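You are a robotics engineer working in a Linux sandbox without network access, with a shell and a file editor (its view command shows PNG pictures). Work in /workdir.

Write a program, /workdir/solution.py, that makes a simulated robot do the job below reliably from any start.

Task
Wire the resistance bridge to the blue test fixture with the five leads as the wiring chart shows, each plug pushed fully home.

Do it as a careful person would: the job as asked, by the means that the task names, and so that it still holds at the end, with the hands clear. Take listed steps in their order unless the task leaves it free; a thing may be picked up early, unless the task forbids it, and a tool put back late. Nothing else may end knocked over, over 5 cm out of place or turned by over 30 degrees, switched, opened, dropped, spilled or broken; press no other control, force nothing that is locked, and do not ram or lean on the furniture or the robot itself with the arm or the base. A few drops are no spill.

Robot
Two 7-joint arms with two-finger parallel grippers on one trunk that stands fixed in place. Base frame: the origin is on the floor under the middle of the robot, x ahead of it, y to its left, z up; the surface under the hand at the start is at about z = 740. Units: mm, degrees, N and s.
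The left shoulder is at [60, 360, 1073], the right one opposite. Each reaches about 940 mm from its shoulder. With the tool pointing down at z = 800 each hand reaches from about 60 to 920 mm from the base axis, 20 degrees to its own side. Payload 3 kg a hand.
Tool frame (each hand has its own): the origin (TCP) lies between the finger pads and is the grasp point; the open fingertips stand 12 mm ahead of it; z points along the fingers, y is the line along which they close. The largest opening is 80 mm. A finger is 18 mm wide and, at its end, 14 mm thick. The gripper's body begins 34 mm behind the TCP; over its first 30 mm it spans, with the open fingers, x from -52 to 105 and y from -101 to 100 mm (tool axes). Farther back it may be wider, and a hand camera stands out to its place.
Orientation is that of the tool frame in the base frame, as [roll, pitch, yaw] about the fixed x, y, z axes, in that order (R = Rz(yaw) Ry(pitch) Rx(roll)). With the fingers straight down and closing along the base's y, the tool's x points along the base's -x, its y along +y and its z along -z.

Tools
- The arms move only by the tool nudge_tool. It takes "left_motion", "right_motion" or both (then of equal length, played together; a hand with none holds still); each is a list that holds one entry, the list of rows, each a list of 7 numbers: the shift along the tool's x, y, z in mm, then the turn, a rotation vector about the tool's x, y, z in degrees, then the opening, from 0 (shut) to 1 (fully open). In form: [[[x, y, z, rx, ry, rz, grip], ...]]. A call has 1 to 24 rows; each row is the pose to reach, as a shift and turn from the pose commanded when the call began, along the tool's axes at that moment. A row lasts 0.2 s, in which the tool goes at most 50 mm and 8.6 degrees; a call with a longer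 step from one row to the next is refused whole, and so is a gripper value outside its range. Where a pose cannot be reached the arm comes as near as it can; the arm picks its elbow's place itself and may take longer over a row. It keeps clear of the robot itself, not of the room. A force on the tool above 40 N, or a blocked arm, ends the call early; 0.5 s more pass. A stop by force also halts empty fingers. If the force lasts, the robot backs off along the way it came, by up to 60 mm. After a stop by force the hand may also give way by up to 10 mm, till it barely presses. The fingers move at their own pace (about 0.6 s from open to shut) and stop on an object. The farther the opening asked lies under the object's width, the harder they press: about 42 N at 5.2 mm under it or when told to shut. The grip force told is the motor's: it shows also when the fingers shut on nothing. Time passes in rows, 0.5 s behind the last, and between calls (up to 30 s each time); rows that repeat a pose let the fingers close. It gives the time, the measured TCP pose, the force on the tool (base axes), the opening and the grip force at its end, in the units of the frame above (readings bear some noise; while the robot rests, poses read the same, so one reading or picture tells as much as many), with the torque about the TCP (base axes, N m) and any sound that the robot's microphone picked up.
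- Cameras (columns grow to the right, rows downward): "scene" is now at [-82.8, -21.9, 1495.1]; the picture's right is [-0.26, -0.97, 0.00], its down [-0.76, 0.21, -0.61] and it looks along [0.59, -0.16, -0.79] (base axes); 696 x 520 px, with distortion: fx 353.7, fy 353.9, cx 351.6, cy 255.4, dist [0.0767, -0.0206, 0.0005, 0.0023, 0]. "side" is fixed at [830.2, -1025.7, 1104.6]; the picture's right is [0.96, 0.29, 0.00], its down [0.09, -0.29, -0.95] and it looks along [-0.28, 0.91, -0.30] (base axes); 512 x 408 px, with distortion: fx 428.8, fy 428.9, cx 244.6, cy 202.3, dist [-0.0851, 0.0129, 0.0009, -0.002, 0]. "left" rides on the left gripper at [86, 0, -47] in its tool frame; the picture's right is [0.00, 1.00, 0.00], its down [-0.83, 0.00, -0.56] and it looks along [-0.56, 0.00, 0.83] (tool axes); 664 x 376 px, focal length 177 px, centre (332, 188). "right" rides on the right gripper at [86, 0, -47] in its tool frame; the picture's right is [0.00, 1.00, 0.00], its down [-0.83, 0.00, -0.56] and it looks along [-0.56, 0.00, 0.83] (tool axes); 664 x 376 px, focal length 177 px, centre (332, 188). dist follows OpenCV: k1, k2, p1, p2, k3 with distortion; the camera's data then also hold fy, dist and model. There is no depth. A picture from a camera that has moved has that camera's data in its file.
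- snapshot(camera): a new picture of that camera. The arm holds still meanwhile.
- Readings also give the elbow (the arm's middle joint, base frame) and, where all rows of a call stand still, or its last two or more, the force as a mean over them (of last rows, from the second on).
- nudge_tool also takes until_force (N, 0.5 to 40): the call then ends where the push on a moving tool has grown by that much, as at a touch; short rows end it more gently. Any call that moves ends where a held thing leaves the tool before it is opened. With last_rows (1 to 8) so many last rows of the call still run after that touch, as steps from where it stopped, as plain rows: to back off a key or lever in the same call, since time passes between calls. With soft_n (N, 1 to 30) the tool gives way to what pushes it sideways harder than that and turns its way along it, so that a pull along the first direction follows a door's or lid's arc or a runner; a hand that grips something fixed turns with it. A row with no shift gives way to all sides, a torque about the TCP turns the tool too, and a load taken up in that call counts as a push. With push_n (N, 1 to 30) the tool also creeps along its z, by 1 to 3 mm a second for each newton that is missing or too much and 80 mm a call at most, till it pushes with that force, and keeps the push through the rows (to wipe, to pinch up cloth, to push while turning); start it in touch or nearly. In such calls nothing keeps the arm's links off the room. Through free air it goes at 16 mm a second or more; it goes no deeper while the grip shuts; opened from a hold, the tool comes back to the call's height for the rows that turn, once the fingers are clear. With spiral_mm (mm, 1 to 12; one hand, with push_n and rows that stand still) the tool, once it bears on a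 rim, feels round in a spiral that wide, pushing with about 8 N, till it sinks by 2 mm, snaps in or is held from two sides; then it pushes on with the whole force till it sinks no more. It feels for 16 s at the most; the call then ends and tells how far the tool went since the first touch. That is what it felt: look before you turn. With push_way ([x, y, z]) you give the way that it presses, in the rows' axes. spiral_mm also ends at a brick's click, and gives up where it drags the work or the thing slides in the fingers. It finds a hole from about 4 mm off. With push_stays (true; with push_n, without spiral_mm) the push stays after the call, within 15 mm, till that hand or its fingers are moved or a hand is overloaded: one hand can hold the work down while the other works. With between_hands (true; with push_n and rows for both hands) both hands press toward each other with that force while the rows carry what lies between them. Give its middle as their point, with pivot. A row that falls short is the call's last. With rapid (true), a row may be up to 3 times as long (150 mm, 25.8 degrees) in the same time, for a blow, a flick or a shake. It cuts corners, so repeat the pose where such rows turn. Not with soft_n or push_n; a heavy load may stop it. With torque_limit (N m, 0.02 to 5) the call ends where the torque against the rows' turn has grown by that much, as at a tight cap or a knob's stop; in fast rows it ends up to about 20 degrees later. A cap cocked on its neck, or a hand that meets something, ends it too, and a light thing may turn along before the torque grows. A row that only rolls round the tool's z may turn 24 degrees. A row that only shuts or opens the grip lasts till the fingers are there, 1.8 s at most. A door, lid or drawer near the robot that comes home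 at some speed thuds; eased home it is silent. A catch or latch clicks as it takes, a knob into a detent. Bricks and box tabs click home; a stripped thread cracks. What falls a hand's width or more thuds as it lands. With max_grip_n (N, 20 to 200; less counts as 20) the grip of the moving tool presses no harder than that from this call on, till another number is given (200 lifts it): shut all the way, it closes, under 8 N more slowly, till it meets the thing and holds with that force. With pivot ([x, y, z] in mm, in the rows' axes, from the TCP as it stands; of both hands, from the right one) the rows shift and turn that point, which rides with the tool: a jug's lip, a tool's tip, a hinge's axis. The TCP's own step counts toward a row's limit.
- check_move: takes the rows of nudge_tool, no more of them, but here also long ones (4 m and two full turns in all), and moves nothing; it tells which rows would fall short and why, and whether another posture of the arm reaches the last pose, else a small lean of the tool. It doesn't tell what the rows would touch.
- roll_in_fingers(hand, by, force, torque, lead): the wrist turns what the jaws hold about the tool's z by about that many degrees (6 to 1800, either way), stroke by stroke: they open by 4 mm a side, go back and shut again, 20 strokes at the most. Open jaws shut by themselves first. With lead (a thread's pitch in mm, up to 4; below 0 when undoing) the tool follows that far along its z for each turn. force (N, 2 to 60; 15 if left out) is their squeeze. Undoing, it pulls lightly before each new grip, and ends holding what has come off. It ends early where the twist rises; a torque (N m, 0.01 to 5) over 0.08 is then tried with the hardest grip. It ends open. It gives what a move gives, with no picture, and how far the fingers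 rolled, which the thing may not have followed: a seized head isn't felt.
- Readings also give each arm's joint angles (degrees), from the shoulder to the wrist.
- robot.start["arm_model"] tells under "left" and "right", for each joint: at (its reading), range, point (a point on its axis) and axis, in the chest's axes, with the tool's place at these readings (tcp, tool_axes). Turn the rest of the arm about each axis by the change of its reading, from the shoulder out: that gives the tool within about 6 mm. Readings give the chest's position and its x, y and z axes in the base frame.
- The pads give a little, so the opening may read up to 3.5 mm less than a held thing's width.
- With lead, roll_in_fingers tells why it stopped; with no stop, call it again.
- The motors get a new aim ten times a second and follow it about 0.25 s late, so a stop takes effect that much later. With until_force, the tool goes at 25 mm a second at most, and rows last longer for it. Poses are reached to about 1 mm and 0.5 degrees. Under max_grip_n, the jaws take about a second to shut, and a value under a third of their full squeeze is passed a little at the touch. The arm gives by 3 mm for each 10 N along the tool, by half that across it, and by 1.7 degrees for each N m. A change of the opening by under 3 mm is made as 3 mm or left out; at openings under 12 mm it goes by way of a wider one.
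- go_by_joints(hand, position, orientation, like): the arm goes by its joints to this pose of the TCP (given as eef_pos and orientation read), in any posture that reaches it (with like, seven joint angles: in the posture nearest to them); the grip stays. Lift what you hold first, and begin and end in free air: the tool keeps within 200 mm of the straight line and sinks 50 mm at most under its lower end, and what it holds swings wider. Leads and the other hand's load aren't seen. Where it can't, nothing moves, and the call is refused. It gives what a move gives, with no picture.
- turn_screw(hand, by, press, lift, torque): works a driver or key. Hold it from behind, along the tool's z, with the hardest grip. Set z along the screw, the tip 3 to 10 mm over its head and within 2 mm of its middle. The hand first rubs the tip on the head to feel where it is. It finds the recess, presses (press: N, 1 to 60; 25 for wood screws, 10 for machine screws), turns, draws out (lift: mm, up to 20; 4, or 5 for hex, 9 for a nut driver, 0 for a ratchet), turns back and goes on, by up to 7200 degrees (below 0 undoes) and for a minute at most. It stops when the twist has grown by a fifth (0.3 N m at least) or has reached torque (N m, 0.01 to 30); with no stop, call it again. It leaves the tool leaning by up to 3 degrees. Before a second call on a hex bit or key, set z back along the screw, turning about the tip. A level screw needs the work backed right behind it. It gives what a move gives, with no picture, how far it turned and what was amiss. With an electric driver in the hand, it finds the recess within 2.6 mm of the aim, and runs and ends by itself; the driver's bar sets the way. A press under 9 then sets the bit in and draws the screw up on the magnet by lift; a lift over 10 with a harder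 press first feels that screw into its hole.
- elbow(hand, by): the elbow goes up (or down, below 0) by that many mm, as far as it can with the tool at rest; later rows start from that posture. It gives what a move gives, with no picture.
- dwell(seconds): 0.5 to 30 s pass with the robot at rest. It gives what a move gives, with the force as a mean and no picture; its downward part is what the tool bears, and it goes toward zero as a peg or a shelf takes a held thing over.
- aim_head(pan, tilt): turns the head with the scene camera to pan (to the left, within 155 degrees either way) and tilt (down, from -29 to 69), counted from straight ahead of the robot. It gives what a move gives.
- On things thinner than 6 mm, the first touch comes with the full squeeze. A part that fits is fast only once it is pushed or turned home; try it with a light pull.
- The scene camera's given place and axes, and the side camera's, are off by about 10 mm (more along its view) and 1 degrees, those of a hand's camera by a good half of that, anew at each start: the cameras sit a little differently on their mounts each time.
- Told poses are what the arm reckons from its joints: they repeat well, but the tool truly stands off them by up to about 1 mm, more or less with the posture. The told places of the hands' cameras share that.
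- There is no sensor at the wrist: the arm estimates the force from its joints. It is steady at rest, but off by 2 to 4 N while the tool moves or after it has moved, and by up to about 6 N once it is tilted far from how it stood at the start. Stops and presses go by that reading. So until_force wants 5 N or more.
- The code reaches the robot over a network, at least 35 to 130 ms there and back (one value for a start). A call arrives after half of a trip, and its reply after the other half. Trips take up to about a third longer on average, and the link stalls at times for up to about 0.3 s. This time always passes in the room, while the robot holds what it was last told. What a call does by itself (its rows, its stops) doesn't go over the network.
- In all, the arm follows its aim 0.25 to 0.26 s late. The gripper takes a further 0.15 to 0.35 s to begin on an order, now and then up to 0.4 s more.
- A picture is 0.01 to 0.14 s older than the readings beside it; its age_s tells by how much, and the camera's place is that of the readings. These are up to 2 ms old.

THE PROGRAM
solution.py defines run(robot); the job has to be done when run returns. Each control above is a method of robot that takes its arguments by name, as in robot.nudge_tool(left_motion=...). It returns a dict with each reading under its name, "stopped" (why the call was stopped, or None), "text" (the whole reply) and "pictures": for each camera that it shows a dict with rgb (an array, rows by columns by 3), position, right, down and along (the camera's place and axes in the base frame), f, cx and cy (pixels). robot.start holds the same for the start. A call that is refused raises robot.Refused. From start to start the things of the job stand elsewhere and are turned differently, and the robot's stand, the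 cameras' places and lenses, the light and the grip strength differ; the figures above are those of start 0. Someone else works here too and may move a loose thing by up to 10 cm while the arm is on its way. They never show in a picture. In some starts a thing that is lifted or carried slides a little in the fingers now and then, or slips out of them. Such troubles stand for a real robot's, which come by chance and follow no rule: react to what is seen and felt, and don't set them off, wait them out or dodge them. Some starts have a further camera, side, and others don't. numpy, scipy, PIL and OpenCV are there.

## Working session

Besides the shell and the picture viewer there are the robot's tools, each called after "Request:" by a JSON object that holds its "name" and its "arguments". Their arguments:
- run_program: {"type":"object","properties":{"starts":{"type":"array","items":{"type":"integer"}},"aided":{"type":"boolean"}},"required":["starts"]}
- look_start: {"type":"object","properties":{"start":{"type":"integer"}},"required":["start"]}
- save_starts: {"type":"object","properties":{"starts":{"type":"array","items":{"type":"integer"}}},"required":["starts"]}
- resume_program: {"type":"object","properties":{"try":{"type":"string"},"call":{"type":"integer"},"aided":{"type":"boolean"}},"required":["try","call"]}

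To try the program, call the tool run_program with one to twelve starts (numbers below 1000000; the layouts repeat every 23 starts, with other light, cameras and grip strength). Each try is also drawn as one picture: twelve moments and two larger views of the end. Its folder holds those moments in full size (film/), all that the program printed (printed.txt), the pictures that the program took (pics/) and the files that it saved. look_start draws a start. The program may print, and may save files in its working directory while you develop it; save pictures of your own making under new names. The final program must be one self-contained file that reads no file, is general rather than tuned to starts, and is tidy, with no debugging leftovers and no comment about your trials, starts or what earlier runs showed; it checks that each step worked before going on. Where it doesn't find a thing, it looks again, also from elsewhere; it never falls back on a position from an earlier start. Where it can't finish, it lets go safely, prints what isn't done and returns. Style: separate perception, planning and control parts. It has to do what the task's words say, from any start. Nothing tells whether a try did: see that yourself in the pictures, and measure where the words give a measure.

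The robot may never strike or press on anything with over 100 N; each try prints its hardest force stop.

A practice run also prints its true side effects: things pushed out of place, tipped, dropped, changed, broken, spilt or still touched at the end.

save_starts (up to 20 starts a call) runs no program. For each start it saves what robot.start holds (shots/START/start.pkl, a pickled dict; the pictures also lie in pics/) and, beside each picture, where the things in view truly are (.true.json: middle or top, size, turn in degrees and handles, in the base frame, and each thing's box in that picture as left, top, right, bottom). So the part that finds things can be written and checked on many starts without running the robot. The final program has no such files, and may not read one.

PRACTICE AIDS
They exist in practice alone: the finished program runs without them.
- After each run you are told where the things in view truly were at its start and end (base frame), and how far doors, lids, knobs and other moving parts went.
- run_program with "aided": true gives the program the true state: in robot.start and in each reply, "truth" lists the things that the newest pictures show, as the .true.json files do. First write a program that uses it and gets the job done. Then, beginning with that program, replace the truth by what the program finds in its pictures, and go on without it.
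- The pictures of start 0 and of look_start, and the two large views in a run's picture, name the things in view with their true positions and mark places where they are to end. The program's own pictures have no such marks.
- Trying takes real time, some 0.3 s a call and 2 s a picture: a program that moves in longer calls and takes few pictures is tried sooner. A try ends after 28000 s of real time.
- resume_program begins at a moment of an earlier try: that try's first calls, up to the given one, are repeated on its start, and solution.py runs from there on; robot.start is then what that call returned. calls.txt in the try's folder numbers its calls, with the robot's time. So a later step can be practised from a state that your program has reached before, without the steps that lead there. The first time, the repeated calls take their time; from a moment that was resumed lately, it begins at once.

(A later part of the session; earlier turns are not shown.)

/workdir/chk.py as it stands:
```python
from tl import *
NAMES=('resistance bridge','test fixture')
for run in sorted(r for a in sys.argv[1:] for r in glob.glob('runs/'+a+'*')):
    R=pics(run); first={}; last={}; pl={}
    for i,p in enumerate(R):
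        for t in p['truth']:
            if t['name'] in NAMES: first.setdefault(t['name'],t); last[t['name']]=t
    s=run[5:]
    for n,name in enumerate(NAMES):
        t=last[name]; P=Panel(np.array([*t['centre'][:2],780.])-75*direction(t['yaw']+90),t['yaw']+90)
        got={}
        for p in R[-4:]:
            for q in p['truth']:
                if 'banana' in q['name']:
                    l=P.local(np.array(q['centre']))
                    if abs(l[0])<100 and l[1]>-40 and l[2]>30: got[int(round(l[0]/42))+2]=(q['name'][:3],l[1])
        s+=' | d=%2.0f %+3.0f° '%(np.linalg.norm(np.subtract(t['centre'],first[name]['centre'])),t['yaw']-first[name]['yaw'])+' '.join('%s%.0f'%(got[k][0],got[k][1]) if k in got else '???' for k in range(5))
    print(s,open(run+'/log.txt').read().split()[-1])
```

```bash
cd /workdir && python chk.py 026; grep -H -E "STOP|reseat|unhook" runs/026_*/log.txt | cut -c1-260
```

```text
026_start161 | d= 1  +0° red-14 yel-13 gre-13 blu-13 bla-12 | d= 0  +0° yel-12 red-11 blu-12 bla-13 gre-14 2576
026_start163 | d= 1  +0° red-13 yel-13 gre-13 blu-13 bla-12 | d= 1  +0° yel-13 red-13 blu-12 bla-14 gre-14 1438
026_start165 | d= 0  +0° red-11 yel-13 gre-12 blu-13 bla-12 | d= 1  +0° yel-13 red-12 blu-14 bla-13 gre-13 1760
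026_start166 | d= 0  +0° red-13 yel-12 gre-13 blu-13 bla-13 | d= 0  +0° yel-11 red-12 blu-12 bla-12 gre-12 2261
026_start168 | d= 0  +0° red-11 yel-12 gre-13 blu-12 bla-13 | d= 0  +0° yel-11 red-13 blu-13 bla-13 gre-13 1542
026_start172 | d= 6  +0° red-13 yel-13 gre-12 blu-13 bla-13 | d= 0  +0° yel-13 red-12 blu-12 bla-11 gre-12 1682
026_start173 | d=10  +1° red-12 yel-12 gre-13 blu-13 bla-12 | d= 0  +0° yel-13 red-13 blu-13 bla-12 gre-11 2133
026_start174 | d= 3  -2° red-13 yel-11 gre-12 blu-13 bla-11 | d=29  +1° yel-13 red-11 blu-13 bla-12 gre-11 2125
026_start176 | d= 4  +2° red-13 yel-13 gre-12 blu-13 bla-13 | d= 0  +0° yel-12 red-12 blu-11 bla-13 gre-12 1825
026_start178 | d=27  -3° red-12 yel-11 gre-11 blu-13 bla-10 | d= 0  +0° yel-13 red-13 blu-13 bla-13 gre-13 2019
026_start180 | d= 0  +0° red-12 yel-13 gre-13 blu-13 bla-12 | d= 0  +0° yel-12 red-11 blu-12 bla-12 gre-13 2168
026_start182 | d= 0  +0° red-12 yel-13 gre-13 blu-12 bla-12 | d= 0  +0° yel-12 red-13 blu-13 bla-13 gre-14 1536
runs/026_start174/log.txt:unhook {'green': (1, 1)}
runs/026_start174/log.txt:   reseat
runs/026_start176/log.txt:   reseat
runs/026_start178/log.txt:unhook {'green': (0, -1)}
```

```bash
cd /workdir && cat chk.py; ls runs/026_start168; grep -n -i -E "force|stop" runs/026_start168/calls.txt | grep -v until_force | head; sed -n 1,5p runs/026_start168/calls.txt | cut -c1-250
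```

```text
from tl import *
NAMES=('resistance bridge','test fixture')
for run in sorted(r for a in sys.argv[1:] for r in glob.glob('runs/'+a+'*')):
    R=pics(run); first={}; last={}; pl={}
    for i,p in enumerate(R):
        for t in p['truth']:
            if t['name'] in NAMES: first.setdefault(t['name'],t); last[t['name']]=t
    s=run[5:]
    for n,name in enumerate(NAMES):
        t=last[name]; P=Panel(np.array([*t['centre'][:2],780.])-75*direction(t['yaw']+90),t['yaw']+90)
        got={}
        for p in R[-4:]:
            for q in p['truth']:
                if 'banana' in q['name']:
                    l=P.local(np.array(q['centre']))
                    if abs(l[0])<100 and l[1]>-40 and l[2]>30: got[int(round(l[0]/42))+2]=(q['name'][:3],l[1])
        s+=' | d=%2.0f %+3.0f° '%(np.linalg.norm(np.subtract(t['centre'],first[name]['centre'])),t['yaw']-first[name]['yaw'])+' '.join('%s%.0f'%(got[k][0],got[k][1]) if k in got else '???' for k in range(5))
    print(s,open(run+'/log.txt').read().split()[-1])
cal.pkl
calls.txt
film
film.png
log.txt
pics
pics.pkl
printed.txt
solution.py
state.pkl
1 2.6 s nudge_tool
2 5.0 s nudge_tool
3 7.7 s go_by_joints
4 9.3 s nudge_tool
5 9.3 s snapshot
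```

```bash
cd /workdir && grep -n -B22 -A22 "didn't go home" runs/026_start174/log.txt | cut -c1-170
```

```text
145-    hangs 2
146-#p89 c413 the green lead to socket 3 of the bridge t=673
147-   plug (array([ -80.9, -128. ]), 144, '0.87')
148-   measure 0.87 -> 0.86 dip 3.0 lift 1.6 [0. 0.]
149-   insert 0.0 beh 10 hd 144 lean 21 op 25 [ -71.1 -126.4] None
150-    down [-0.3 -0.1  0.5] [-1.1  0.9  1.9] True [ -81.   -57.9  123.6  115.4   82.    66.9 -150.4]
151-    took 11.9 [-0.3 -0.1  0.6]
152-    follow 0 0.85 [-0.1  0.4] 0.0
153-    enter 0.0 [-0.1  3.7 -1.4] aim 0.8 False
154-    spiral [ 0.3 12.  -2.2] it sank and bears a False
155-      push [12.   0.3 -2.2] [5.5 1.7 0.6] 11.9 0.2 -0.7 
156-      push [12.   0.3 -2.3] [8.1 1.1 0.8] 11.9 0.2 -0.8 
157-      push [12.4  0.3 -2.3] [11.   1.3  1.7] 11.9 0.2 -1.0 
158-      push [12.5  0.4 -2.4] [17.   2.3  2.4] 11.9 0.2 -1.1 
159-      rock -0.8 [ 0.3 12.5 -2.4] 24.3 
160-      rock 1.7 [ 0.3 12.6 -1.6] 26.1 
161-      push [12.6  0.3 -1.6] [17.9  2.8  4.9] 11.9 0.5 0.3 
162-      push [12.8  0.3 -1.5] [20.6  4.3  5.3] 11.9 0.5 0.3 
163-      push [12.8  0.3 -1.5] [23.2  3.5  5.5] 11.9 0.5 0.3 
164-      push [12.9  0.2 -1.5] [27.9  4.3  6.1] 11.9 0.5 0.3 
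165-    left in [24.6 24.8  0.1]
166-    hangs 0
167:   MISHAP the plug didn't go home
168-    hangs 0
169-    follow 1 0.84 [-0.7 -1.3] 0.6
170-    follow 0 0.85 [-0. -0.] 0.0
171-#p98 c464 the green lead to socket 3 of the bridge t=756
172-    follow 0 0.84 [-0.   0.4] 0.0
173-   reseat
174-    down [0.3 0.  0.3] [2.7 1.2 1.3] False [-73.6 -72.8 116.7 112.8 120.9  40.4 -70.6]
175-      push [11.2 -0.1 -0.7] [4.6 1.2 0.2] 11.9 -0.2 -0.4 
176-      push [11.3 -0.1 -0.7] [7.1 0.6 0.3] 11.9 -0.3 -0.4 
177-      push [11.7 -0.3 -0.6] [10.1  0.8  0.6] 11.9 -0.2 -0.5 
178-      push [11.9 -0.2 -0.6] [12.2  1.1  0.7] 11.9 -0.2 -0.5 
179-      push [12.6 -0.1 -0.7] [14.3  1.7  0.9] 11.9 -0.2 -0.6 
180-      push [13.2 -0.1 -0.7] [16.8  1.5  1.7] 11.9 -0.2 -0.6 
181-      push [13.3 -0.1 -0.6] [18.4  1.6  1.8] 11.9 -0.2 -0.7 
182-      rock 2.5 [ 0.2 13.4  0.1] 35.7 
183-      rock -2.5 [ 0.2 13.9 -0.8] 31.2 
184-      rock 5.0 [ 0.3 15.2  1.9] 38.5 
185-      push [15.2  0.3  1.8] [17.3  1.   7.4] 11.9 0.2 4.5 
186-      rock -5.0 [ 0.3 16.6 -2.5] 28.9 
187-      push [16.6  0.3 -2.5] [20.9  1.4 -0.9] 11.9 -0.0 -5.2 
188-      rock 0.0 [ 0.2 17.5 -1.8] 33.0 SNAP
189-    hangs 0
--
200-      push [ 5.4 -1.6  5.7] [ 4.4 -0.8  1.4] 11.6 -0.1 5.9 
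201-      push [ 5.4 -1.7  5.7] [ 9.4 -0.2  1.8] 11.6 -0.0 5.9 
202-      push [ 5.5 -1.6  5.6] [13.9  0.4  2. ] 11.6 -0.0 5.9 
203-      push [ 5.7 -1.5  5.1] [15.7 -0.3  1.4] 11.6 -0.1 5.9 
204-      push [ 6.4 -1.5  4. ] [19.   0.4 -1. ] 11.6 -0.0 5.7 
205-      rock 8.9 [-1.4  7.2  4.3] 34.4 
206-      push [ 8.  -1.4  3.5] [18.  -0.1 -3.6] 11.6 0.1 8.5 
207-      rock 3.9 [-1.6  8.4  2.9] 29.8 
208-      push [ 9.  -1.6  2.4] [17.7  1.4 -5.5] 11.6 -0.0 3.5 
209-      rock 11.4 [-1.3 11.1  5. ] 37.4 
210-      push [11.1 -1.3  5. ] [12.3 -0.4 -2.2] 11.6 -0.4 11.1 
211-      push [12.1 -1.1  4.1] [13.6  0.3 -5.2] 11.6 -0.4 11.0 
212-      push [12.6 -1.1  3.7] [16.  -0.1 -5.4] 11.6 -0.4 10.9 
213-      push [13.5 -1.1  4.5] [16.2 -0.6 -5.1] 11.6 -0.3 11.0 
214-      push [14.8 -1.3  3.8] [17.  -0.3 -5.2] 11.6 -0.3 11.0 
215-      push [16.5 -1.6  4.5] [15.1 -0.3 -4.4] 11.6 -0.3 11.0 
216-      push [17.4 -1.4  4. ] [18.3  0.8 -4.8] 11.6 -0.2 11.0 
217-      rock 1.4 [-1.7 18.2  1.1] 27.1 
218-      rock 6.4 [-1.4 20.   3.4] 32.3 
219-      push [20.4 -1.4  3.3] [14.5  0.9 -5.9] 11.9 -0.4 6.0 
220-      push [21.  -1.4  3.1] [14.5  1.5 -5.6] 11.9 -0.4 6.0 
221-      push [23.1 -1.   3.9] [10.9  1.1 -3.3] 11.9 -0.4 6.0 
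222:   MISHAP the plug didn't go home
223-    hangs 6
224-    follow 1 0.85 [-0.2 -1.3] 0.6
225-    follow 0 0.87 [-2.9  2.8] -1.5
226-#p112 c566 the yellow lead to socket 2 of the bridge t=922
227-    follow 0 0.87 [-0.1  0. ] 0.0
228-#p117 c576 the yellow lead to socket 2 of the bridge t=933
229-   plug (array([-23.3, -80.7]), 15, '0.88')
230-   measure 0.88 -> 0.84 dip -1.8 lift 0.8 [0.4 0.1]
231-   insert 0.1 beh 10 hd 15 lean 26 op 25 [-28.1 -89. ] None
232-    down [-0.9  0.1  0.4] [2.8 1.8 2.9] True [-59.1 -83.7 114.8 119.3 106.1  40.4 -19.6]
233-    took 11.6 [-0.9  0.1  0.4]
234-    follow 0 0.87 [0.1 0.4] 0.0
235-    enter 0.0 [ 0.1  6.7 -0. ] aim 0.7 False
236-      push [ 6.7  0.1 -0.1] [ 0.3  1.3 -4.3] 11.6 0.1 -0.1 
237-      push [ 6.7  0.1 -0. ] [ 5.6  1.8 -4.1] 11.6 0.2 -0.2 
238-      push [ 8.3  0.2 -0.1] [ 6.3  1.  -3. ] 11.6 0.2 -0.2 
239-      push [ 9.3  0.3 -0.1] [ 6.8 -0.2 -3.1] 11.6 0.1 -0.2 
240-      push [10.9  0.1 -0.2] [ 5.4  2.  -2.4] 11.6 0.2 -0.2 
241-      push [11.4  0.1 -0.2] [ 6.6  0.7 -2.5] 11.6 0.1 -0.2 
242-      push [12.3  0.1 -0.2] [10.   1.9 -1.4] 11.6 0.2 -0.3 
243-      push [12.5  0.2 -0.1] [12.2  1.9 -1.1] 11.6 0.2 -0.3 
244-      push [13.2  0.2 -0.2] [15.8  2.6 -1.9] 11.6 0.2 -0.4 
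```

```bash
cd /workdir && grep -n -B14 -A6 "MISHAP" runs/026_start168/log.txt | cut -c1-230; cat src/m_arm.py; cat dbg.py
```

```text
99-      rock -2.5 [ 0.5 15.1 -1. ] 23.4 
100-      push [15.   0.5 -1.2] [18.4  0.9  3.5] 11.6 0.1 -2.9 
101-      rock 5.0 [ 0.2 15.7  1.8] 30.2 
102-      push [15.7  0.2  1.8] [19.3  1.9  6.4] 11.6 0.4 4.1 
103-      rock -5.0 [ 0.3 17.9 -2.7] 20.6 
104-      push [17.9  0.3 -2.8] [18.5  0.7 -1. ] 11.6 0.0 -5.6 
105-      rock 0.0 [ 0.2 19.3 -1.4] 25.0 SNAP
106-    hangs 0
107-rescue before the blue lead to socket 3 of the fixture
108-#p64 c306 the green lead to socket 5 of the fixture t=451
109-   plug (array([313.5, -50.1]), -14, '0.91')
110-   rake 5.5 beh 38 hd 45 lean 26 op 14 [280.5 -51. ] (array([ 280.5, -135. ]), 45)
111-    down [ 0.2  0.5 11.5] [-0.3  0.5  0.8] True [-116.5  -69.2  121.2  103.   105.4   53.   -92.4]
112-    raked [38.5 37.9 -0.1] [-2.1  1.  -0.5] stopped in row 8 (right hand): the force on the tool passed its limit at 40 N (the readings are from after the stop); the commanded pose is now the measured one
113:   MISHAP the lead is caught
114-    hangs 0
115-    follow 1 0.87 [-0.2  0. ] 0.0
116-    follow 0 0.86 [ 0.1 -0.4] 0.0
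117-rescue before the blue lead to socket 3 of the fixture
118-#p73 c334 the green lead to socket 5 of the fixture t=489
119-   plug (array([316.6, -69.2]), 0, '0.90')

# =============================================================================
# Control: one arm
# =============================================================================

class Arm:
    """Moves one arm through poses, and keeps its latest readings."""

    MAX_POSES, MAX_ROWS, MAX_STEP, MAX_TURN = 18, 24, 48.0, 8.2
    FULL_OPENING = 80.0
    POSTURE = [-55.0, -60.0, 75.0, 135.0, 60.0, 75.0, -25.0]

    def __init__(self, robot, side):
        self.robot, self.side = robot, side
        self.reply = robot.start
        self.opening = self.FULL_OPENING
        self.snapped = False

    def reading(self, name):
        return np.array(self.reply[f"{self.side}_{name}"], float)

    @property
    def position(self):
        return self.reading("eef_pos")

    @property
    def width(self):
        return float(self.reading("width"))

    @property
    def force(self):
        return self.reading("ft_force")

    @property
    def axes(self):
        return Rotation.from_euler("xyz", self.reading("orientation"), degrees=True).as_matrix()

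    @property
    def pose(self):
        axes = self.axes
        heading = unwound(heading_of(axes[:, 1]) - 90.0)
        return Pose(self.position, heading, np.degrees(np.arctan2(-axes[2, 0], -axes[2, 2])))

    def rows_to(self, poses):
        """The rows that lead through these poses, with more between them where a step would be too long."""
        position, axes, moves = self.position, self.axes, [np.zeros(6)]
        for pose in poses:
            move = np.concatenate([(pose.position - position) @ axes,
                                   Rotation.from_matrix(axes.T @ pose.axes).as_rotvec(degrees=True)])
            turn = np.degrees(Rotation.from_matrix(turned(moves[-1][3:]).T @ turned(move[3:])).magnitude())
            count = int(max(np.linalg.norm(move[:3] - moves[-1][:3]) / self.MAX_STEP, turn / self.MAX_TURN)) + 1
            moves += list(np.linspace(moves[-1], move, count + 1)[1:])
        return [[*map(float, move), self.opening / self.FULL_OPENING] for move in moves[1:]]

    def play(self, rows, **options):
        self.reply = self.robot.nudge_tool(**{f"{self.side}_motion": [rows]}, **options)
        self.snapped |= "snap" in str(self.reply.get("heard"))
        return self.reply["stopped"] is None

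    def nudge(self, shift, rows=2, **options):
        """Shifts the commanded pose, which under load is not the measured one."""
        row = [*map(float, shift @ self.axes), 0.0, 0.0, 0.0, self.opening / self.FULL_OPENING]
        return self.play([row] * rows, **options)

    def tilt(self, angle, about):
        """Adds to the commanded lean, turning about a place."""
        count = int(abs(angle) / 1.2) + 1
        rows = [[0.0, 0.0, 0.0, 0.0, -angle * min((k + 1) / count, 1.0), 0.0, self.opening / self.FULL_OPENING]
                for k in range(count + 1)]
        return self.play(rows, pivot=[*map(float, (about - self.position) @ self.axes)])

    def sway(self, angle):
        """Tips the hand sideways, and back again."""
        shares = [*np.linspace(0, 1, 9)[1:], 1.0, 1.0, *np.linspace(1, 0, 9)[1:]]
        return self.play([[0.0, 0.0, 0.0, float(share * angle), 0.0, 0.0, self.opening / self.FULL_OPENING]
                          for share in shares])

    def go(self, *targets, step=35.0, turn=7.0, **options):
        """Moves through the poses, by at most step mm and turn degrees a row; False if stopped or short."""
        path, last = [], self.pose
        for target in targets:
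            angle = np.hypot(target.heading - last.heading, target.lean - last.lean)
            count = int(max(np.linalg.norm(target.position - last.position) / step, angle / turn)) + 1
            poses = [last.towards(target, (k + 1) / count) for k in range(count)]
            path += [within_reach(pose) if angle > 30 else pose for pose in poses[:-1]] + [target]
            last = target
        for part in np.array_split(np.arange(len(path)), -(-len(path) // self.MAX_POSES)):
            if not self.play(self.rows_to([path[k] for k in part])[:self.MAX_ROWS], **options):
                return False
            if not self.is_at(path[part[-1]], distance=15.0, angle=8.0):
                return False
        return True

    def settle(self, target, tolerance=0.6):
        """Corrects the pose until it is within the tolerance."""
        for _ in range(3):
            if np.linalg.norm(self.position - target.position) < tolerance:
                break
            self.go(target)

    def is_at(self, pose, distance=2.5, angle=2.5):
        askew = np.degrees(Rotation.from_matrix(self.axes.T @ pose.axes).magnitude())
        return np.linalg.norm(self.position - pose.position) < distance and askew < angle

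    def take_posture(self):
        """Goes to a high pose by the joints, with the elbow swung inwards."""
        self.reply = self.robot.go_by_joints(hand=self.side, position=[470.0, -280.0, 1070.0],
                                             orientation=[180.0, 0.0, 180.0], like=self.POSTURE)

    def keep_posture(self, lost=False):
        """Brings the elbow back to its swing; the tool stays where it is unless the posture is lost."""
        elbow = posture(self.pose)[0]
        if abs(elbow[2] - self.reading("elbow")[2]) > 20:
            self.reply = self.robot.elbow(hand=self.side, by=float(elbow[2] - self.reading("elbow")[2]))
        joints = self.reading("joint angles")
        if lost or np.linalg.norm(elbow - self.reading("elbow")) > 150 or joints[0] < -150 or joints[5] < 0:
            log('      POSTURE LOST', lost, self.reading('joint angles'), self.reading('elbow') - elbow)
            self.go(within_reach(self.pose.at_height(max(self.position[2], 1000.0))))
            self.take_posture()

    def grip(self, opening):
        self.opening = opening
        self.nudge(np.zeros(3))

    def picture(self):
        return self.robot.snapshot(camera=self.side)["pictures"][self.side]


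# ---- development helpers ----
import pickle,time,sys
LOG=open('log.txt','w')
def log(*a):
    with np.printoptions(precision=1,suppress=True,linewidth=200): print(*a,file=LOG,flush=True)
def truth(r):
    T=r.get('truth',[]); return T['things'] if isinstance(T,dict) else T
def true_plugs(robot,col,cams=('scene',)):
    T=[]
    for c in cams:
        try: T+=[t for t in truth(robot.snapshot(camera=c)) if t not in T]
        except Exception as e: pass
    P=[t for t in T if t['name']==col+' banana plug']; L=[t for t in T if t['name']==col+' test lead']
    out=[]
    for t in P:
        c=np.array(t['centre']); hd=t.get('yaw',0)+90
        if L:
            e=min(np.array(L[0]['corners']),key=lambda e:np.linalg.norm(e-c))
            if direction(hd)@(c-e)<0: hd+=180
        out.append((c,wrap(hd),t.get('tilt')))
    out.sort(key=lambda a:a[0]@direction(-45))
    return out
PICS=[]
def _picture(self):
    r=self.robot.snapshot(camera=self.side); p=r['pictures'][self.side]
    PICS.append(dict(truth=truth(r),opening=self.opening,t=self.reply['time_s'],by=[sys._getframe(k).f_code.co_name for k in (2,3)],pic={k:(cv2.imencode('.png',v)[1] if k=='rgb' else v) for k,v in p.items()}))
    with open('pics.pkl','ab') as f: pickle.dump(PICS[-1],f)
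    return p
Arm.picture=_picture
```

```bash
cd /workdir && cat t23.py t28.py t40.py | head -60; ls runs/026_start168/film; sed -n 305,320p runs/026_start168/calls.txt; grep -n "MISHAP the lead is caught" -B3 runs/026_*/log.txt | grep -E "raked|down|shift stopped" | cut -c1-260
```

```text
from tl import *
run=sys.argv[1]; R,V,b,k=setup2('runs/'+run)
ims=[]
for i in map(int,sys.argv[2:]):
    top=TopView(V[i:i+4],b,(-230,-290),(560,90),1.0)
    rgb=np.zeros(top.places.shape,np.float32); near=np.full(top.seen.shape,np.inf)
    for v in V[i:i+4]:
        d=np.where(behind_hand(v,top.places),np.inf,np.linalg.norm(top.places-v.position,axis=-1))
        rgb=np.where((d<near)[...,None],np.nan_to_num(v.sample(v.rgb,top.places)),rgb); near=np.minimum(near,d)
    ims.append(rgb[::-1,:,::-1].astype(np.uint8))
cv2.imwrite('v/a.png',np.vstack(ims))
from tl import *
run=sys.argv[1]; R,V,b,k=setup2('runs/'+run)
ims=[cv2.resize(upright(V[int(i)])[40:330,80:600],None,fx=1.5,fy=1.5,interpolation=cv2.INTER_CUBIC) for i in sys.argv[2:]]
if len(ims)%2: ims.append(0*ims[0])
cv2.imwrite('v/a.png',np.vstack([np.hstack(ims[i:i+2]) for i in range(0,len(ims),2)]))
from tl import *
R=pics('runs/'+sys.argv[1]); idx=[int(i) for i in sys.argv[2:]] or range(len(R))
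ims=[cv2.cvtColor(R[i]['pic']['rgb'][::-1,::-1],cv2.COLOR_RGB2BGR)[30:260,170:494] for i in idx]
while len(ims)%5: ims.append(0*ims[0])
cv2.imwrite('v/a.png',np.vstack([np.hstack(ims[i:i+5]) for i in range(0,len(ims),5)]))
00_0s.png
01_45s.png
02_81s.png
03_121s.png
04_175s.png
05_245s.png
06_304s.png
07_420s.png
08_577s.png
09_714s.png
10_838s.png
11_958s.png
305 450.8 s nudge_tool
306 450.9 s snapshot
307 455.3 s nudge_tool
308 455.3 s snapshot
309 461.0 s nudge_tool
310 463.5 s nudge_tool
311 464.3 s nudge_tool
312 466.0 s nudge_tool
313 468.0 s nudge_tool
314 468.9 s nudge_tool
315 470.7 s nudge_tool
316 471.8 s nudge_tool
317 472.6 s nudge_tool
318 472.6 s snapshot
319 474.2 s nudge_tool
320 474.3 s snapshot
runs/026_start161/log.txt-103-    down [-0.1  0.1 -0.2] [ 0.6 -1.   2.2] True [-118.2  -83.5  115.8  104.2   90.6   37.3   -1.6]
runs/026_start163/log.txt-124-    down [-0.3  0.6 -0.5] [-2.   0.6  4.5] False [-127.   -78.1  123.2   78.5   98.2   51.7  -77.4]
runs/026_start163/log.txt-125-    raked [40.2 39.9 -0.3] [-4.  -3.1  3.9] stopped in row 2 (right hand): the force on the tool changed by as much as was asked; the commanded pose now lies on the row's line, as far along as the tool got
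runs/026_start165/log.txt-191-    down [ 0.3  0.8 -0.4] [-1.7  3.3  5.9] False [-132.4  -71.3  129.    89.1  119.4   64.1   63.7]
runs/026_start165/log.txt-192-    raked [13.8 24.2  2.2] [-2.6  2.2  1.4] stopped in row 6 (right hand): the force on the tool changed by as much as was asked; the commanded pose now lies on the row's line, as far along as the tool got
runs/026_start166/log.txt-79-    down [-0.1  0.1  0.2] [0.5 1.2 6.7] False [-80.6 -77.6 123.3  98.4 140.9  30.2  95.8]
runs/026_start166/log.txt-80-    raked [35.3 36.4  2.2] [1.7 1.5 1.9] stopped in row 10 (right hand): the force on the tool changed by as much as was asked; the commanded pose now lies on the row's line, as far along as the tool got
runs/026_start168/log.txt-111-    down [ 0.2  0.5 11.5] [-0.3  0.5  0.8] True [-116.5  -69.2  121.2  103.   105.4   53.   -92.4]
runs/026_start168/log.txt-112-    raked [38.5 37.9 -0.1] [-2.1  1.  -0.5] stopped in row 8 (right hand): the force on the tool passed its limit at 40 N (the readings are from after the stop); the commanded pose is now the measured one
runs/026_start172/log.txt-30-    down [ 0.2  0.1 -0.6] [ 0.1 -1.4  1.9] False [-134.7  -75.9  128.    75.4   93.2   49.9  -80.3]
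runs/026_start172/log.txt-31-    raked [14.4 13.6 -1. ] [-1.9 -0.1  2.4] stopped in row 10 (right hand): the force on the tool changed by as much as was asked; the commanded pose now lies on the row's line, as far along as the tool got
runs/026_start172/log.txt-137-    down [-0.5  0.2 -0.9] [-1.  -0.4  4.1] False [-127.3  -75.3  127.6   78.3   94.6   47.8  -76.6]
runs/026_start172/log.txt-138-    raked [28.  27.1 -0.8] [-2.5 -2.2  5.5] stopped in row 7 (right hand): the force on the tool changed by as much as was asked; the commanded pose now lies on the row's line, as far along as the tool got
runs/026_start173/log.txt-123-    down [ 0.1 -0.2 -0. ] [2.4 0.8 2.7] True [-122.2  -71.3  128.7   90.6  123.1   57.9   67.8]
runs/026_start173/log.txt-124-    raked [32.7 53.9  3.8] [ 3.7 -0.6  1.1] stopped in row 3 (right hand): the force on the tool changed by as much as was asked; the commanded pose now lies on the row's line, as far along as the tool got
runs/026_start180/log.txt-109-    down [ 0.5  0.7 -0.4] [-0.2 -0.9  1.8] False [-132.9  -70.2  127.9   93.1  119.4   67.    60.8]
runs/026_start180/log.txt-110-    raked [30.6 52.   1.2] [ 2.1 -1.8 -0.5] stopped in row 8 (right hand): the force on the tool changed by as much as was asked; the commanded pose now lies on the row's line, as far along as the tool got
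runs/026_start180/log.txt-119-    down [ 0.6 -0.6 -0.4] [-0.4  0.   3. ] False [-127.9  -70.6  125.3   92.9  100.4   52.2  -92.1]
runs/026_start180/log.txt-120-    raked [ 6.   7.4 -0.4] [ 0.9 -1.   1.4] stopped in row 13 (right hand): the force on the tool changed by as much as was asked; the commanded pose now lies on the row's line, as far along as the tool got
```

```bash
cd /workdir && python t23.py 026_start168 60 69 && cat src/h_plan.py
```

```text
# =============================================================================
# Planning: room and reach
# =============================================================================

SHOULDER = np.array([60.0, -360.0, 1073.0])
ARM_SPAN, WRIST_OFFSET, HAND_LENGTH = 708.0, 88.0, 210.0
UPPER_ARM, FOREARM, FOREARM_KINK = 326.6, 392.8, 12.1
ELBOW_SWING = 60.0      # inwards from straight up, which keeps the wrist from flipping over
ROLL_RANGE, LEAST_BEND, LEAST_ELBOW_HEADING = (-209.0, 119.0), 15.0, 18.0
TRAVEL_HEIGHT, CLEAR_HEIGHT = 122.0, 180.0
RELEASE_OPENING = 24.0
FINGER_THICKNESS = 14.0
HOME_DEPTH = 16.5

# The parts of the hand, each an outline in the tool's (x, z) with a half width along y.
HAND_PARTS = (
    ([(-32, -100), (-32, -64), (-26, -34), (26, -34), (32, -64), (32, -100)], 101),
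    ([(-25, -44), (-52, -44), (-52, -82)], 16),
    ([(25, -88), (69, -58), (86, -47), (106, -64), (87, -80)], 22),
    ([(-52, -190), (-52, -90), (52, -90), (52, -190)], 52),
)
HAND_POINTS = np.array([(x, y, z) for outline, half in HAND_PARTS for a, b in zip(outline, outline[1:])
                        for x, z in np.linspace(a, b, int(np.hypot(*np.subtract(a, b)) / 10) + 2)
                        for y in np.linspace(-half, half, half // 6 + 2)])


def finger_points(opening):
    return np.array([(x, side * (opening / 2 + share * (FINGER_THICKNESS + 0.45 * (12 - z))), z)
                     for x in (-9, 9) for z in (12, 0, -12, -24) for side in (-1, 1) for share in (0, 0.5, 1)])


def touch_height(lean):
    """The TCP's height over the table when the fingertips touch it."""
    return 12.0 * np.cos(np.radians(lean)) + 9.0 * abs(np.sin(np.radians(lean)))


def spare_reach(pose):
    """How much further the arm could stretch in this pose."""
    z = pose.axes[:, 2]
    span = pose.position - HAND_LENGTH * z - SHOULDER
    return ARM_SPAN - np.hypot(np.linalg.norm(np.cross(span, z)) - WRIST_OFFSET, span @ z)


def posture(pose):
    """The elbow's place, the wrist's bend and the hand's roll in this pose, with the elbow swung inwards."""
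    x, y, z = pose.axes.T
    flange, swing = pose.position - HAND_LENGTH * z, np.radians(ELBOW_SWING)
    forearm = direction(heading_of(flange - SHOULDER) - 30.0)
    for _ in range(5):
        offset = unit(forearm - (forearm @ z) * z)
        wrist = flange - WRIST_OFFSET * offset
        span, along = min(np.linalg.norm(wrist - SHOULDER), ARM_SPAN), unit(wrist - SHOULDER)
        out = np.cos(swing) * unit(UP - along[2] * along) + np.sin(swing) * direction(heading_of(along) + 90.0)
        angle = np.arccos((span ** 2 + FOREARM ** 2 - UPPER_ARM ** 2) / (2 * span * FOREARM))
        elbow = wrist - FOREARM * (np.cos(angle) * along - np.sin(angle) * out)
        angle += np.radians(FOREARM_KINK)
        forearm = np.cos(angle) * along - np.sin(angle) * out
    level = heading_of(forearm) - pose.heading
    roll = level + wrap(np.degrees(np.arctan2(offset @ y, -offset @ x)) - level)
    return elbow, np.degrees(np.arccos(forearm @ z)), roll


def joints_allow(pose):
    elbow, bend, roll = posture(pose)
    return (heading_of(elbow - SHOULDER) > LEAST_ELBOW_HEADING and bend > LEAST_BEND
            and ROLL_RANGE[0] + 12 < roll < ROLL_RANGE[1] - 12)


def has_room(bench, pose, opening, margin=2.5):
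    """Whether the hand can come down to this pose without meeting a box, a seated plug or the table."""
    if min(spare_reach(pose), spare_reach(pose.shifted(40 * UP)) + 5) < margin - 2.5:
        return False
    body = pose.position + HAND_POINTS @ pose.axes.T
    if body[:, 2].min() < bench.table + 7.5:
        return False
    points = np.concatenate([body, pose.position + finger_points(opening) @ pose.axes.T])
    points = points[points[:, 2] < bench.table + 110 + margin]
    return (all(box.distance(points).min() > margin for box in bench.boxes())
            and all(plug.distance(points).min() > margin - 2 for plug in bench.seated_plugs(bottom=0))
            and joints_allow(pose))


def clears(boxes, pose):
    """Whether the hand's body keeps off these boxes."""
    return all(box.distance(pose.position + HAND_POINTS @ pose.axes.T).min() > 0 for box in boxes)


def within_reach(pose):
    """The pose, drawn towards the shoulder as far as the arm needs."""
    while spare_reach(pose) < 0:
        pose = pose.shifted(5.0 * unit((SHOULDER - pose.position) * [1, 1, 0]))
    return pose


# =============================================================================
# Planning: what to do with a lead
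# =============================================================================

INSERT, SHIFT, RAKE = "insert", "shift", "rake"
INSERT_LEAN, STEEPER_LEANS, RESEAT_LEANS = 26.0, (17.0, 9.0), (34.0, 40.0, 45.0)
BRINK = -240.0      # a cable that is lost from sight further out than this hangs over the table's edge
SWEEP_LENGTH = 430.0
LANDING_AREA = ((-165.0, -225.0), (440.0, -100.0))


@dataclass
class Hold:
    """How a plug sits in the hand: its tip in the tool's axes, and the lean at which it is level."""
    tip: np.ndarray
    lean: float

    @classmethod
    def usual(cls, lean):
        return cls(np.array([PIN_TIP + 10.0, 0.0, PLUG_RADIUS - touch_height(lean)]) @ hand_axes(0.0, lean), lean)

    def at_socket(self, panel, index, depth):
        """The pose in which the plug's tip is this deep in a socket."""
        tip = panel.socket(index) + depth * panel.inward
        return Pose(tip - hand_axes(panel.heading, self.lean) @ self.tip, unwound(panel.heading), self.lean)


def passes_bridge(bench, box, index, lean):
    """Whether the hand can push a plug home at this lean.  Its ends are slimmer than HAND_PARTS has them."""
    depth = HOME_DEPTH if box == BRIDGE else HOME_DEPTH - 12.0
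    return clears(bench.boxes(), Hold.usual(lean).at_socket(bench.panels[box], index, depth))


def insert_leans(bench, box, index):
    steeper = STEEPER_LEANS if box == FIXTURE else ()
    return [INSERT_LEAN] + [lean for lean in steeper if passes_bridge(bench, box, index, lean)]


def reseat_lean(bench, box, index):
    return next((lean for lean in RESEAT_LEANS if passes_bridge(bench, box, index, lean)), RESEAT_LEANS[-1])


@dataclass
class Action:
    """Fingers come down at a pose.  They then insert the plug, or shift or rake the lead to the end pose."""
    kind: str
    pose: Pose
    opening: float
    cost: float
    behind: float = 0.0
    end: Pose = None
    plug: Plug = None


class Planner:
    """Finds the best next action for one end of a lead.

    A plug that can't be taken as its socket needs is first brought into the open: the lead is
    lifted there by any part that the fingers can get at, or raked there with the fingertips.
    """

    def __init__(self, bench, top, end):
        self.bench, self.top, self.colour, self.tried = bench, top, end.colour, end.tried
        self.side = -1 if end.box == BRIDGE else 1
        self.leans = insert_leans(bench, end.box, end.index)
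        self.clutter = lead_clutter(top, end.colour)

    def on_table(self, place, heading, lean):
        return Pose(np.array([*place[:2], self.bench.table + touch_height(lean)]), unwound(heading), lean)

    def crowding(self, places, headings, along, half_width):
        """The area of other leads in rectangles at these places, in units of a finger on a cable."""
        ahead, aside = (grid.ravel() for grid in np.meshgrid(np.arange(along[0], along[1] + 0.1, 2.0),
                                                             np.arange(-half_width, half_width + 0.1, 2.0)))
        angles = np.radians(np.atleast_1d(headings))[:, None]
        offsets = np.stack([ahead * np.cos(angles) - aside * np.sin(angles),
                            ahead * np.sin(angles) + aside * np.cos(angles), 0 * angles * ahead], axis=-1)
        return self.top.value(self.clutter, np.reshape(places, (-1, 1, 3)) + offsets).sum(axis=1) * 4.0 / 90.0

    def grasp(self, kind, place, heading, skew, lean, thickness, play, cost, behind):
        """A grasp whose fingers turn the lead by the skew as they shut."""
        opening = (thickness + 17 * abs(np.sin(np.radians(skew)))) / np.cos(np.radians(skew)) + 2 * play
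        pose = self.on_table(place, heading + skew, lean)
        cost += abs(skew) / 30 + (skew / 30) ** 2 + self.awkwardness(kind, pose)
        crowding = self.crowding(pose.position, pose.heading, (-10, 12), opening / 2 + FINGER_THICKNESS + 1)[0]
        cost += (3.0 if kind == INSERT else 2.0) * crowding
        return Action(kind, pose, max(opening, 16.0), cost, behind)

    def awkwardness(self, kind, pose):
        """The cost of a wrist near its stop, and of trying again what hasn't helped."""
        cost = max(0.0, abs(pose.heading - WRIST_MIDDLE) - 140) / 30
        for old in self.tried:
            turn = abs(wrap(2 * (pose.heading - old.pose.heading))) / 2
            if np.linalg.norm((pose.position - old.pose.position)[:2]) < 12 and turn < 35:
                cost += 1.5 if old.kind == kind and turn < 8 else 0.7
        return cost

    def cheapest(self, actions, limit):
        for action in sorted(actions, key=lambda action: action.cost):
            if action.cost < limit and has_room(self.bench, action.pose, action.opening):
                yield action

    def insertion(self, plug, limit):
        """The best grasp from which the plug can go straight into its socket."""
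        action = next(self.cheapest([
            self.grasp(INSERT, plug.along(-behind), plug.heading, skew, lean - plug.dip, 2 * PLUG_RADIUS, play,
                       abs(behind - 10) / 10 + (26 - lean) / 60 + (6 - play) / 8, behind)
            for behind in (10, 7, 13) for skew in range(-30, 31, 10) for lean in self.leans
            for play in (6, 3.5)], limit), None)
        return action and replace(action, plug=plug)

    def stations(self, plug, cable):
        """Places along the lead, short of its other end: place, heading, distance behind the plug, thickness."""
        if plug:
            yield plug.along(20), plug.heading, -20, 4.0
            for behind in (-5, 2, 10):
                yield plug.along(-behind), plug.heading, behind, 2 * PLUG_RADIUS
        shown = shows_at(self.top, self.colour, cable)
        for k in range(1, len(cable) - 17, 2):
            if shown[k - 1:k + 2].all():
                yield cable[k], heading_of(cable[k - 1] - cable[k + 1]), 10 * k - PLUG_END, 4.0

    def shift(self, plug, cable, limit):
        """The best way to lift the lead's end and lay it down in the open."""
        actions = [self.grasp(SHIFT, place, heading + flip, skew, lean, thickness, 4.5,
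                              2.0 + abs(lean) / 60 + max(behind - 10, 0) / 40 + (thickness < 5), behind)
                   for place, heading, behind, thickness in self.stations(plug, cable)
                   for flip in (0, 180) for skew in range(-45, 46, 15)
                   for lean in ((-46, -35, -24, -12, 0, 12, 26) if behind < 30 else (-25, 0, 20))]
        for action in itertools.islice(self.cheapest(actions, limit), 6):
            action.end, cost = self.landing(action, cable)
            if action.end and action.cost + cost < limit:
                action.cost += cost
                return action
        return None

    def landing(self, action, cable):
        """Where to set down a held lead so that its plug can then be taken, and at what cost."""
        grip, stub = action.pose, min(action.behind, 140.0)
        anchor = cable[min(int(action.behind / 10) + 20, len(cable) - 1)]
        flip = 180.0 * (direction(grip.heading) @ (grip.position - anchor) < 0)
        grid = np.array(list(itertools.product(*(np.arange(a, b + 1, 8.0) for a, b in zip(*LANDING_AREA)),
                                               (-20.0, 0.0, 20.0))))
        plugs = self.bench.frame.point(grid[:, :1], grid[:, 1:2], PLUG_RADIUS)
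        headings = heading_of((plugs - anchor).T) + grid[:, 2]
        grips = plugs - stub * direction(headings)
        stretch = np.linalg.norm(grips - anchor, axis=1) - np.linalg.norm(grip.position - anchor)
        costs = ((stretch / 50) ** 2 + np.linalg.norm(grips - grip.position, axis=1) / 150 + abs(grid[:, 2]) / 50)
        near = np.argsort(costs)[:700]
        costs[near] += (0.5 * self.crowding(plugs[near], headings[near], (-24, 28), 12)
                        + 0.8 * self.crowding(plugs[near], headings[near], (-24, 6), 30))
        for k in near[np.argsort(costs[near])][:250]:
            end = self.on_table(grips[k], headings[k] + flip, grip.lean)
            later = self.on_table(plugs[k] - 10 * direction(headings[k]), headings[k], INSERT_LEAN)
            if (abs(end.heading - grip.heading) < 100 and has_room(self.bench, end, RELEASE_OPENING)
                    and has_room(self.bench, later, RELEASE_OPENING, margin=12.0)):
                return end, costs[k]
        return None, np.inf

    def sweep(self, cable, limit):
        """A long stroke that draws a hanging end up onto the table, by straightening the lead along the boxes."""
        frame, actions = self.bench.frame, []
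        anchor = frame.local(cable[-1])
        goal = frame.point(np.clip(anchor[0] + self.side * SWEEP_LENGTH, -170.0, 470.0), -160.0, 0.0)
        for place, _, behind, _ in self.stations(None, cable):
            way = unit((goal - place) * [1, 1, 0])
            for turn in (90.0, -90.0):
                pose = self.on_table(place - 32.0 * way, heading_of(way) + turn, 0.0)
                cost = (2.0 + behind / 40 + self.awkwardness(RAKE, pose)
                        + 2.0 * self.crowding(pose.position, heading_of(way), (-22, 22), 10)[0])
                actions.append(Action(RAKE, pose, 14.0, cost, behind, self.on_table(goal, pose.heading, 0.0)))
        return self.clear_stroke(actions, limit)

    def rake(self, plug, cable, limit):
        """The best stroke that draws the lead away from the boxes."""
        frame, actions = self.bench.frame, []
        for place, heading, behind, thickness in self.stations(plug, cable):
            for slant, (flip, lean), goal in itertools.product(range(-30, 31, 15), ((0, 26), (180, -46)),
                                                               (-85, -110, -135)):
                way = direction(frame.heading + 180 + slant)
                across = abs(way @ direction(heading + 90))
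                length = (frame.local(place)[1] - goal) / np.cos(np.radians(slant))
                if across < 0.7 or length < 35 or behind < -10:
                    continue
                gap = 3 + thickness * (0.5 + abs(lean) / 90) + 20 * np.sqrt(1 - across ** 2) / across
                pose = self.on_table(place - gap * way, frame.heading + slant + flip, lean)
                cost = (4.0 + abs(behind - 10) / 50 + 0.7 * (thickness < 5) + abs(slant) / 40 + (goal + 135) / 50
                        + self.awkwardness(RAKE, pose)
                        + 2.0 * self.crowding(pose.position, heading_of(way), (-8, 4), 22)[0]
                        + 0.4 * self.crowding(pose.position, heading_of(way), (0, gap + length + 6), 30)[0])
                actions.append(Action(RAKE, pose, 14.0, cost, behind, pose.shifted((gap + length) * way)))
        return self.clear_stroke(actions, limit)

    def clear_stroke(self, actions, limit):
        return next((action for action in self.cheapest(actions, limit) if all(
            has_room(self.bench, action.pose.towards(action.end, share), action.opening)
            for share in (0.25, 0.5, 0.75, 1.0))), None)

    def best(self, plug, cable, limit, may_insert=True):
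        """The cheapest action of any kind.  The plug is None if only its cable shows."""
        if plug is None and self.bench.frame.local(cable[0])[1] < BRINK:
            return self.sweep(cable, limit) if self.colour in self.bench.plugged.values() else None
        action = self.insertion(plug, limit) if plug and may_insert else None
        for search in (self.shift, self.rake):
            action = search(plug, cable, action.cost if action else limit) or action
        return action


def hooked_behind(bench, plug):
    """The box and side (-1 or 1) of the foot behind which a plug's cable passes under a box, or None."""
    for box, side in ((BRIDGE, -1), (FIXTURE, 1)):
        middle, back = bench.panels[box].local([plug.middle, plug.along(-1.0)])
        distance, closing = side * middle[0] - FOOT[0], side * (middle - back)[0]
        if 20 < distance < 120 and closing > 0.5 and middle[1] + (back - middle)[1] * distance / closing > FOOT[1]:
            return box, side
    return None


def would_box_in(bench, box, index, place):
    """Whether a plug in this socket would keep the hand from a loose plug at that place."""
    right, inward, _ = bench.panels[box].local(place)
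    return abs(right - (index - 2) * SOCKET_PITCH) < 100 and inward > -85


def working_order(wiring):
    """(colour, box, socket) from the inner sockets outwards, so no cable hangs before a free socket."""
    ends = [(colour, box, sockets[box]) for colour, sockets in wiring.items() for box in (BRIDGE, FIXTURE)]
    return sorted(ends, key=lambda end: (4 - end[2] if end[1] == BRIDGE else end[2], end[1]))
```

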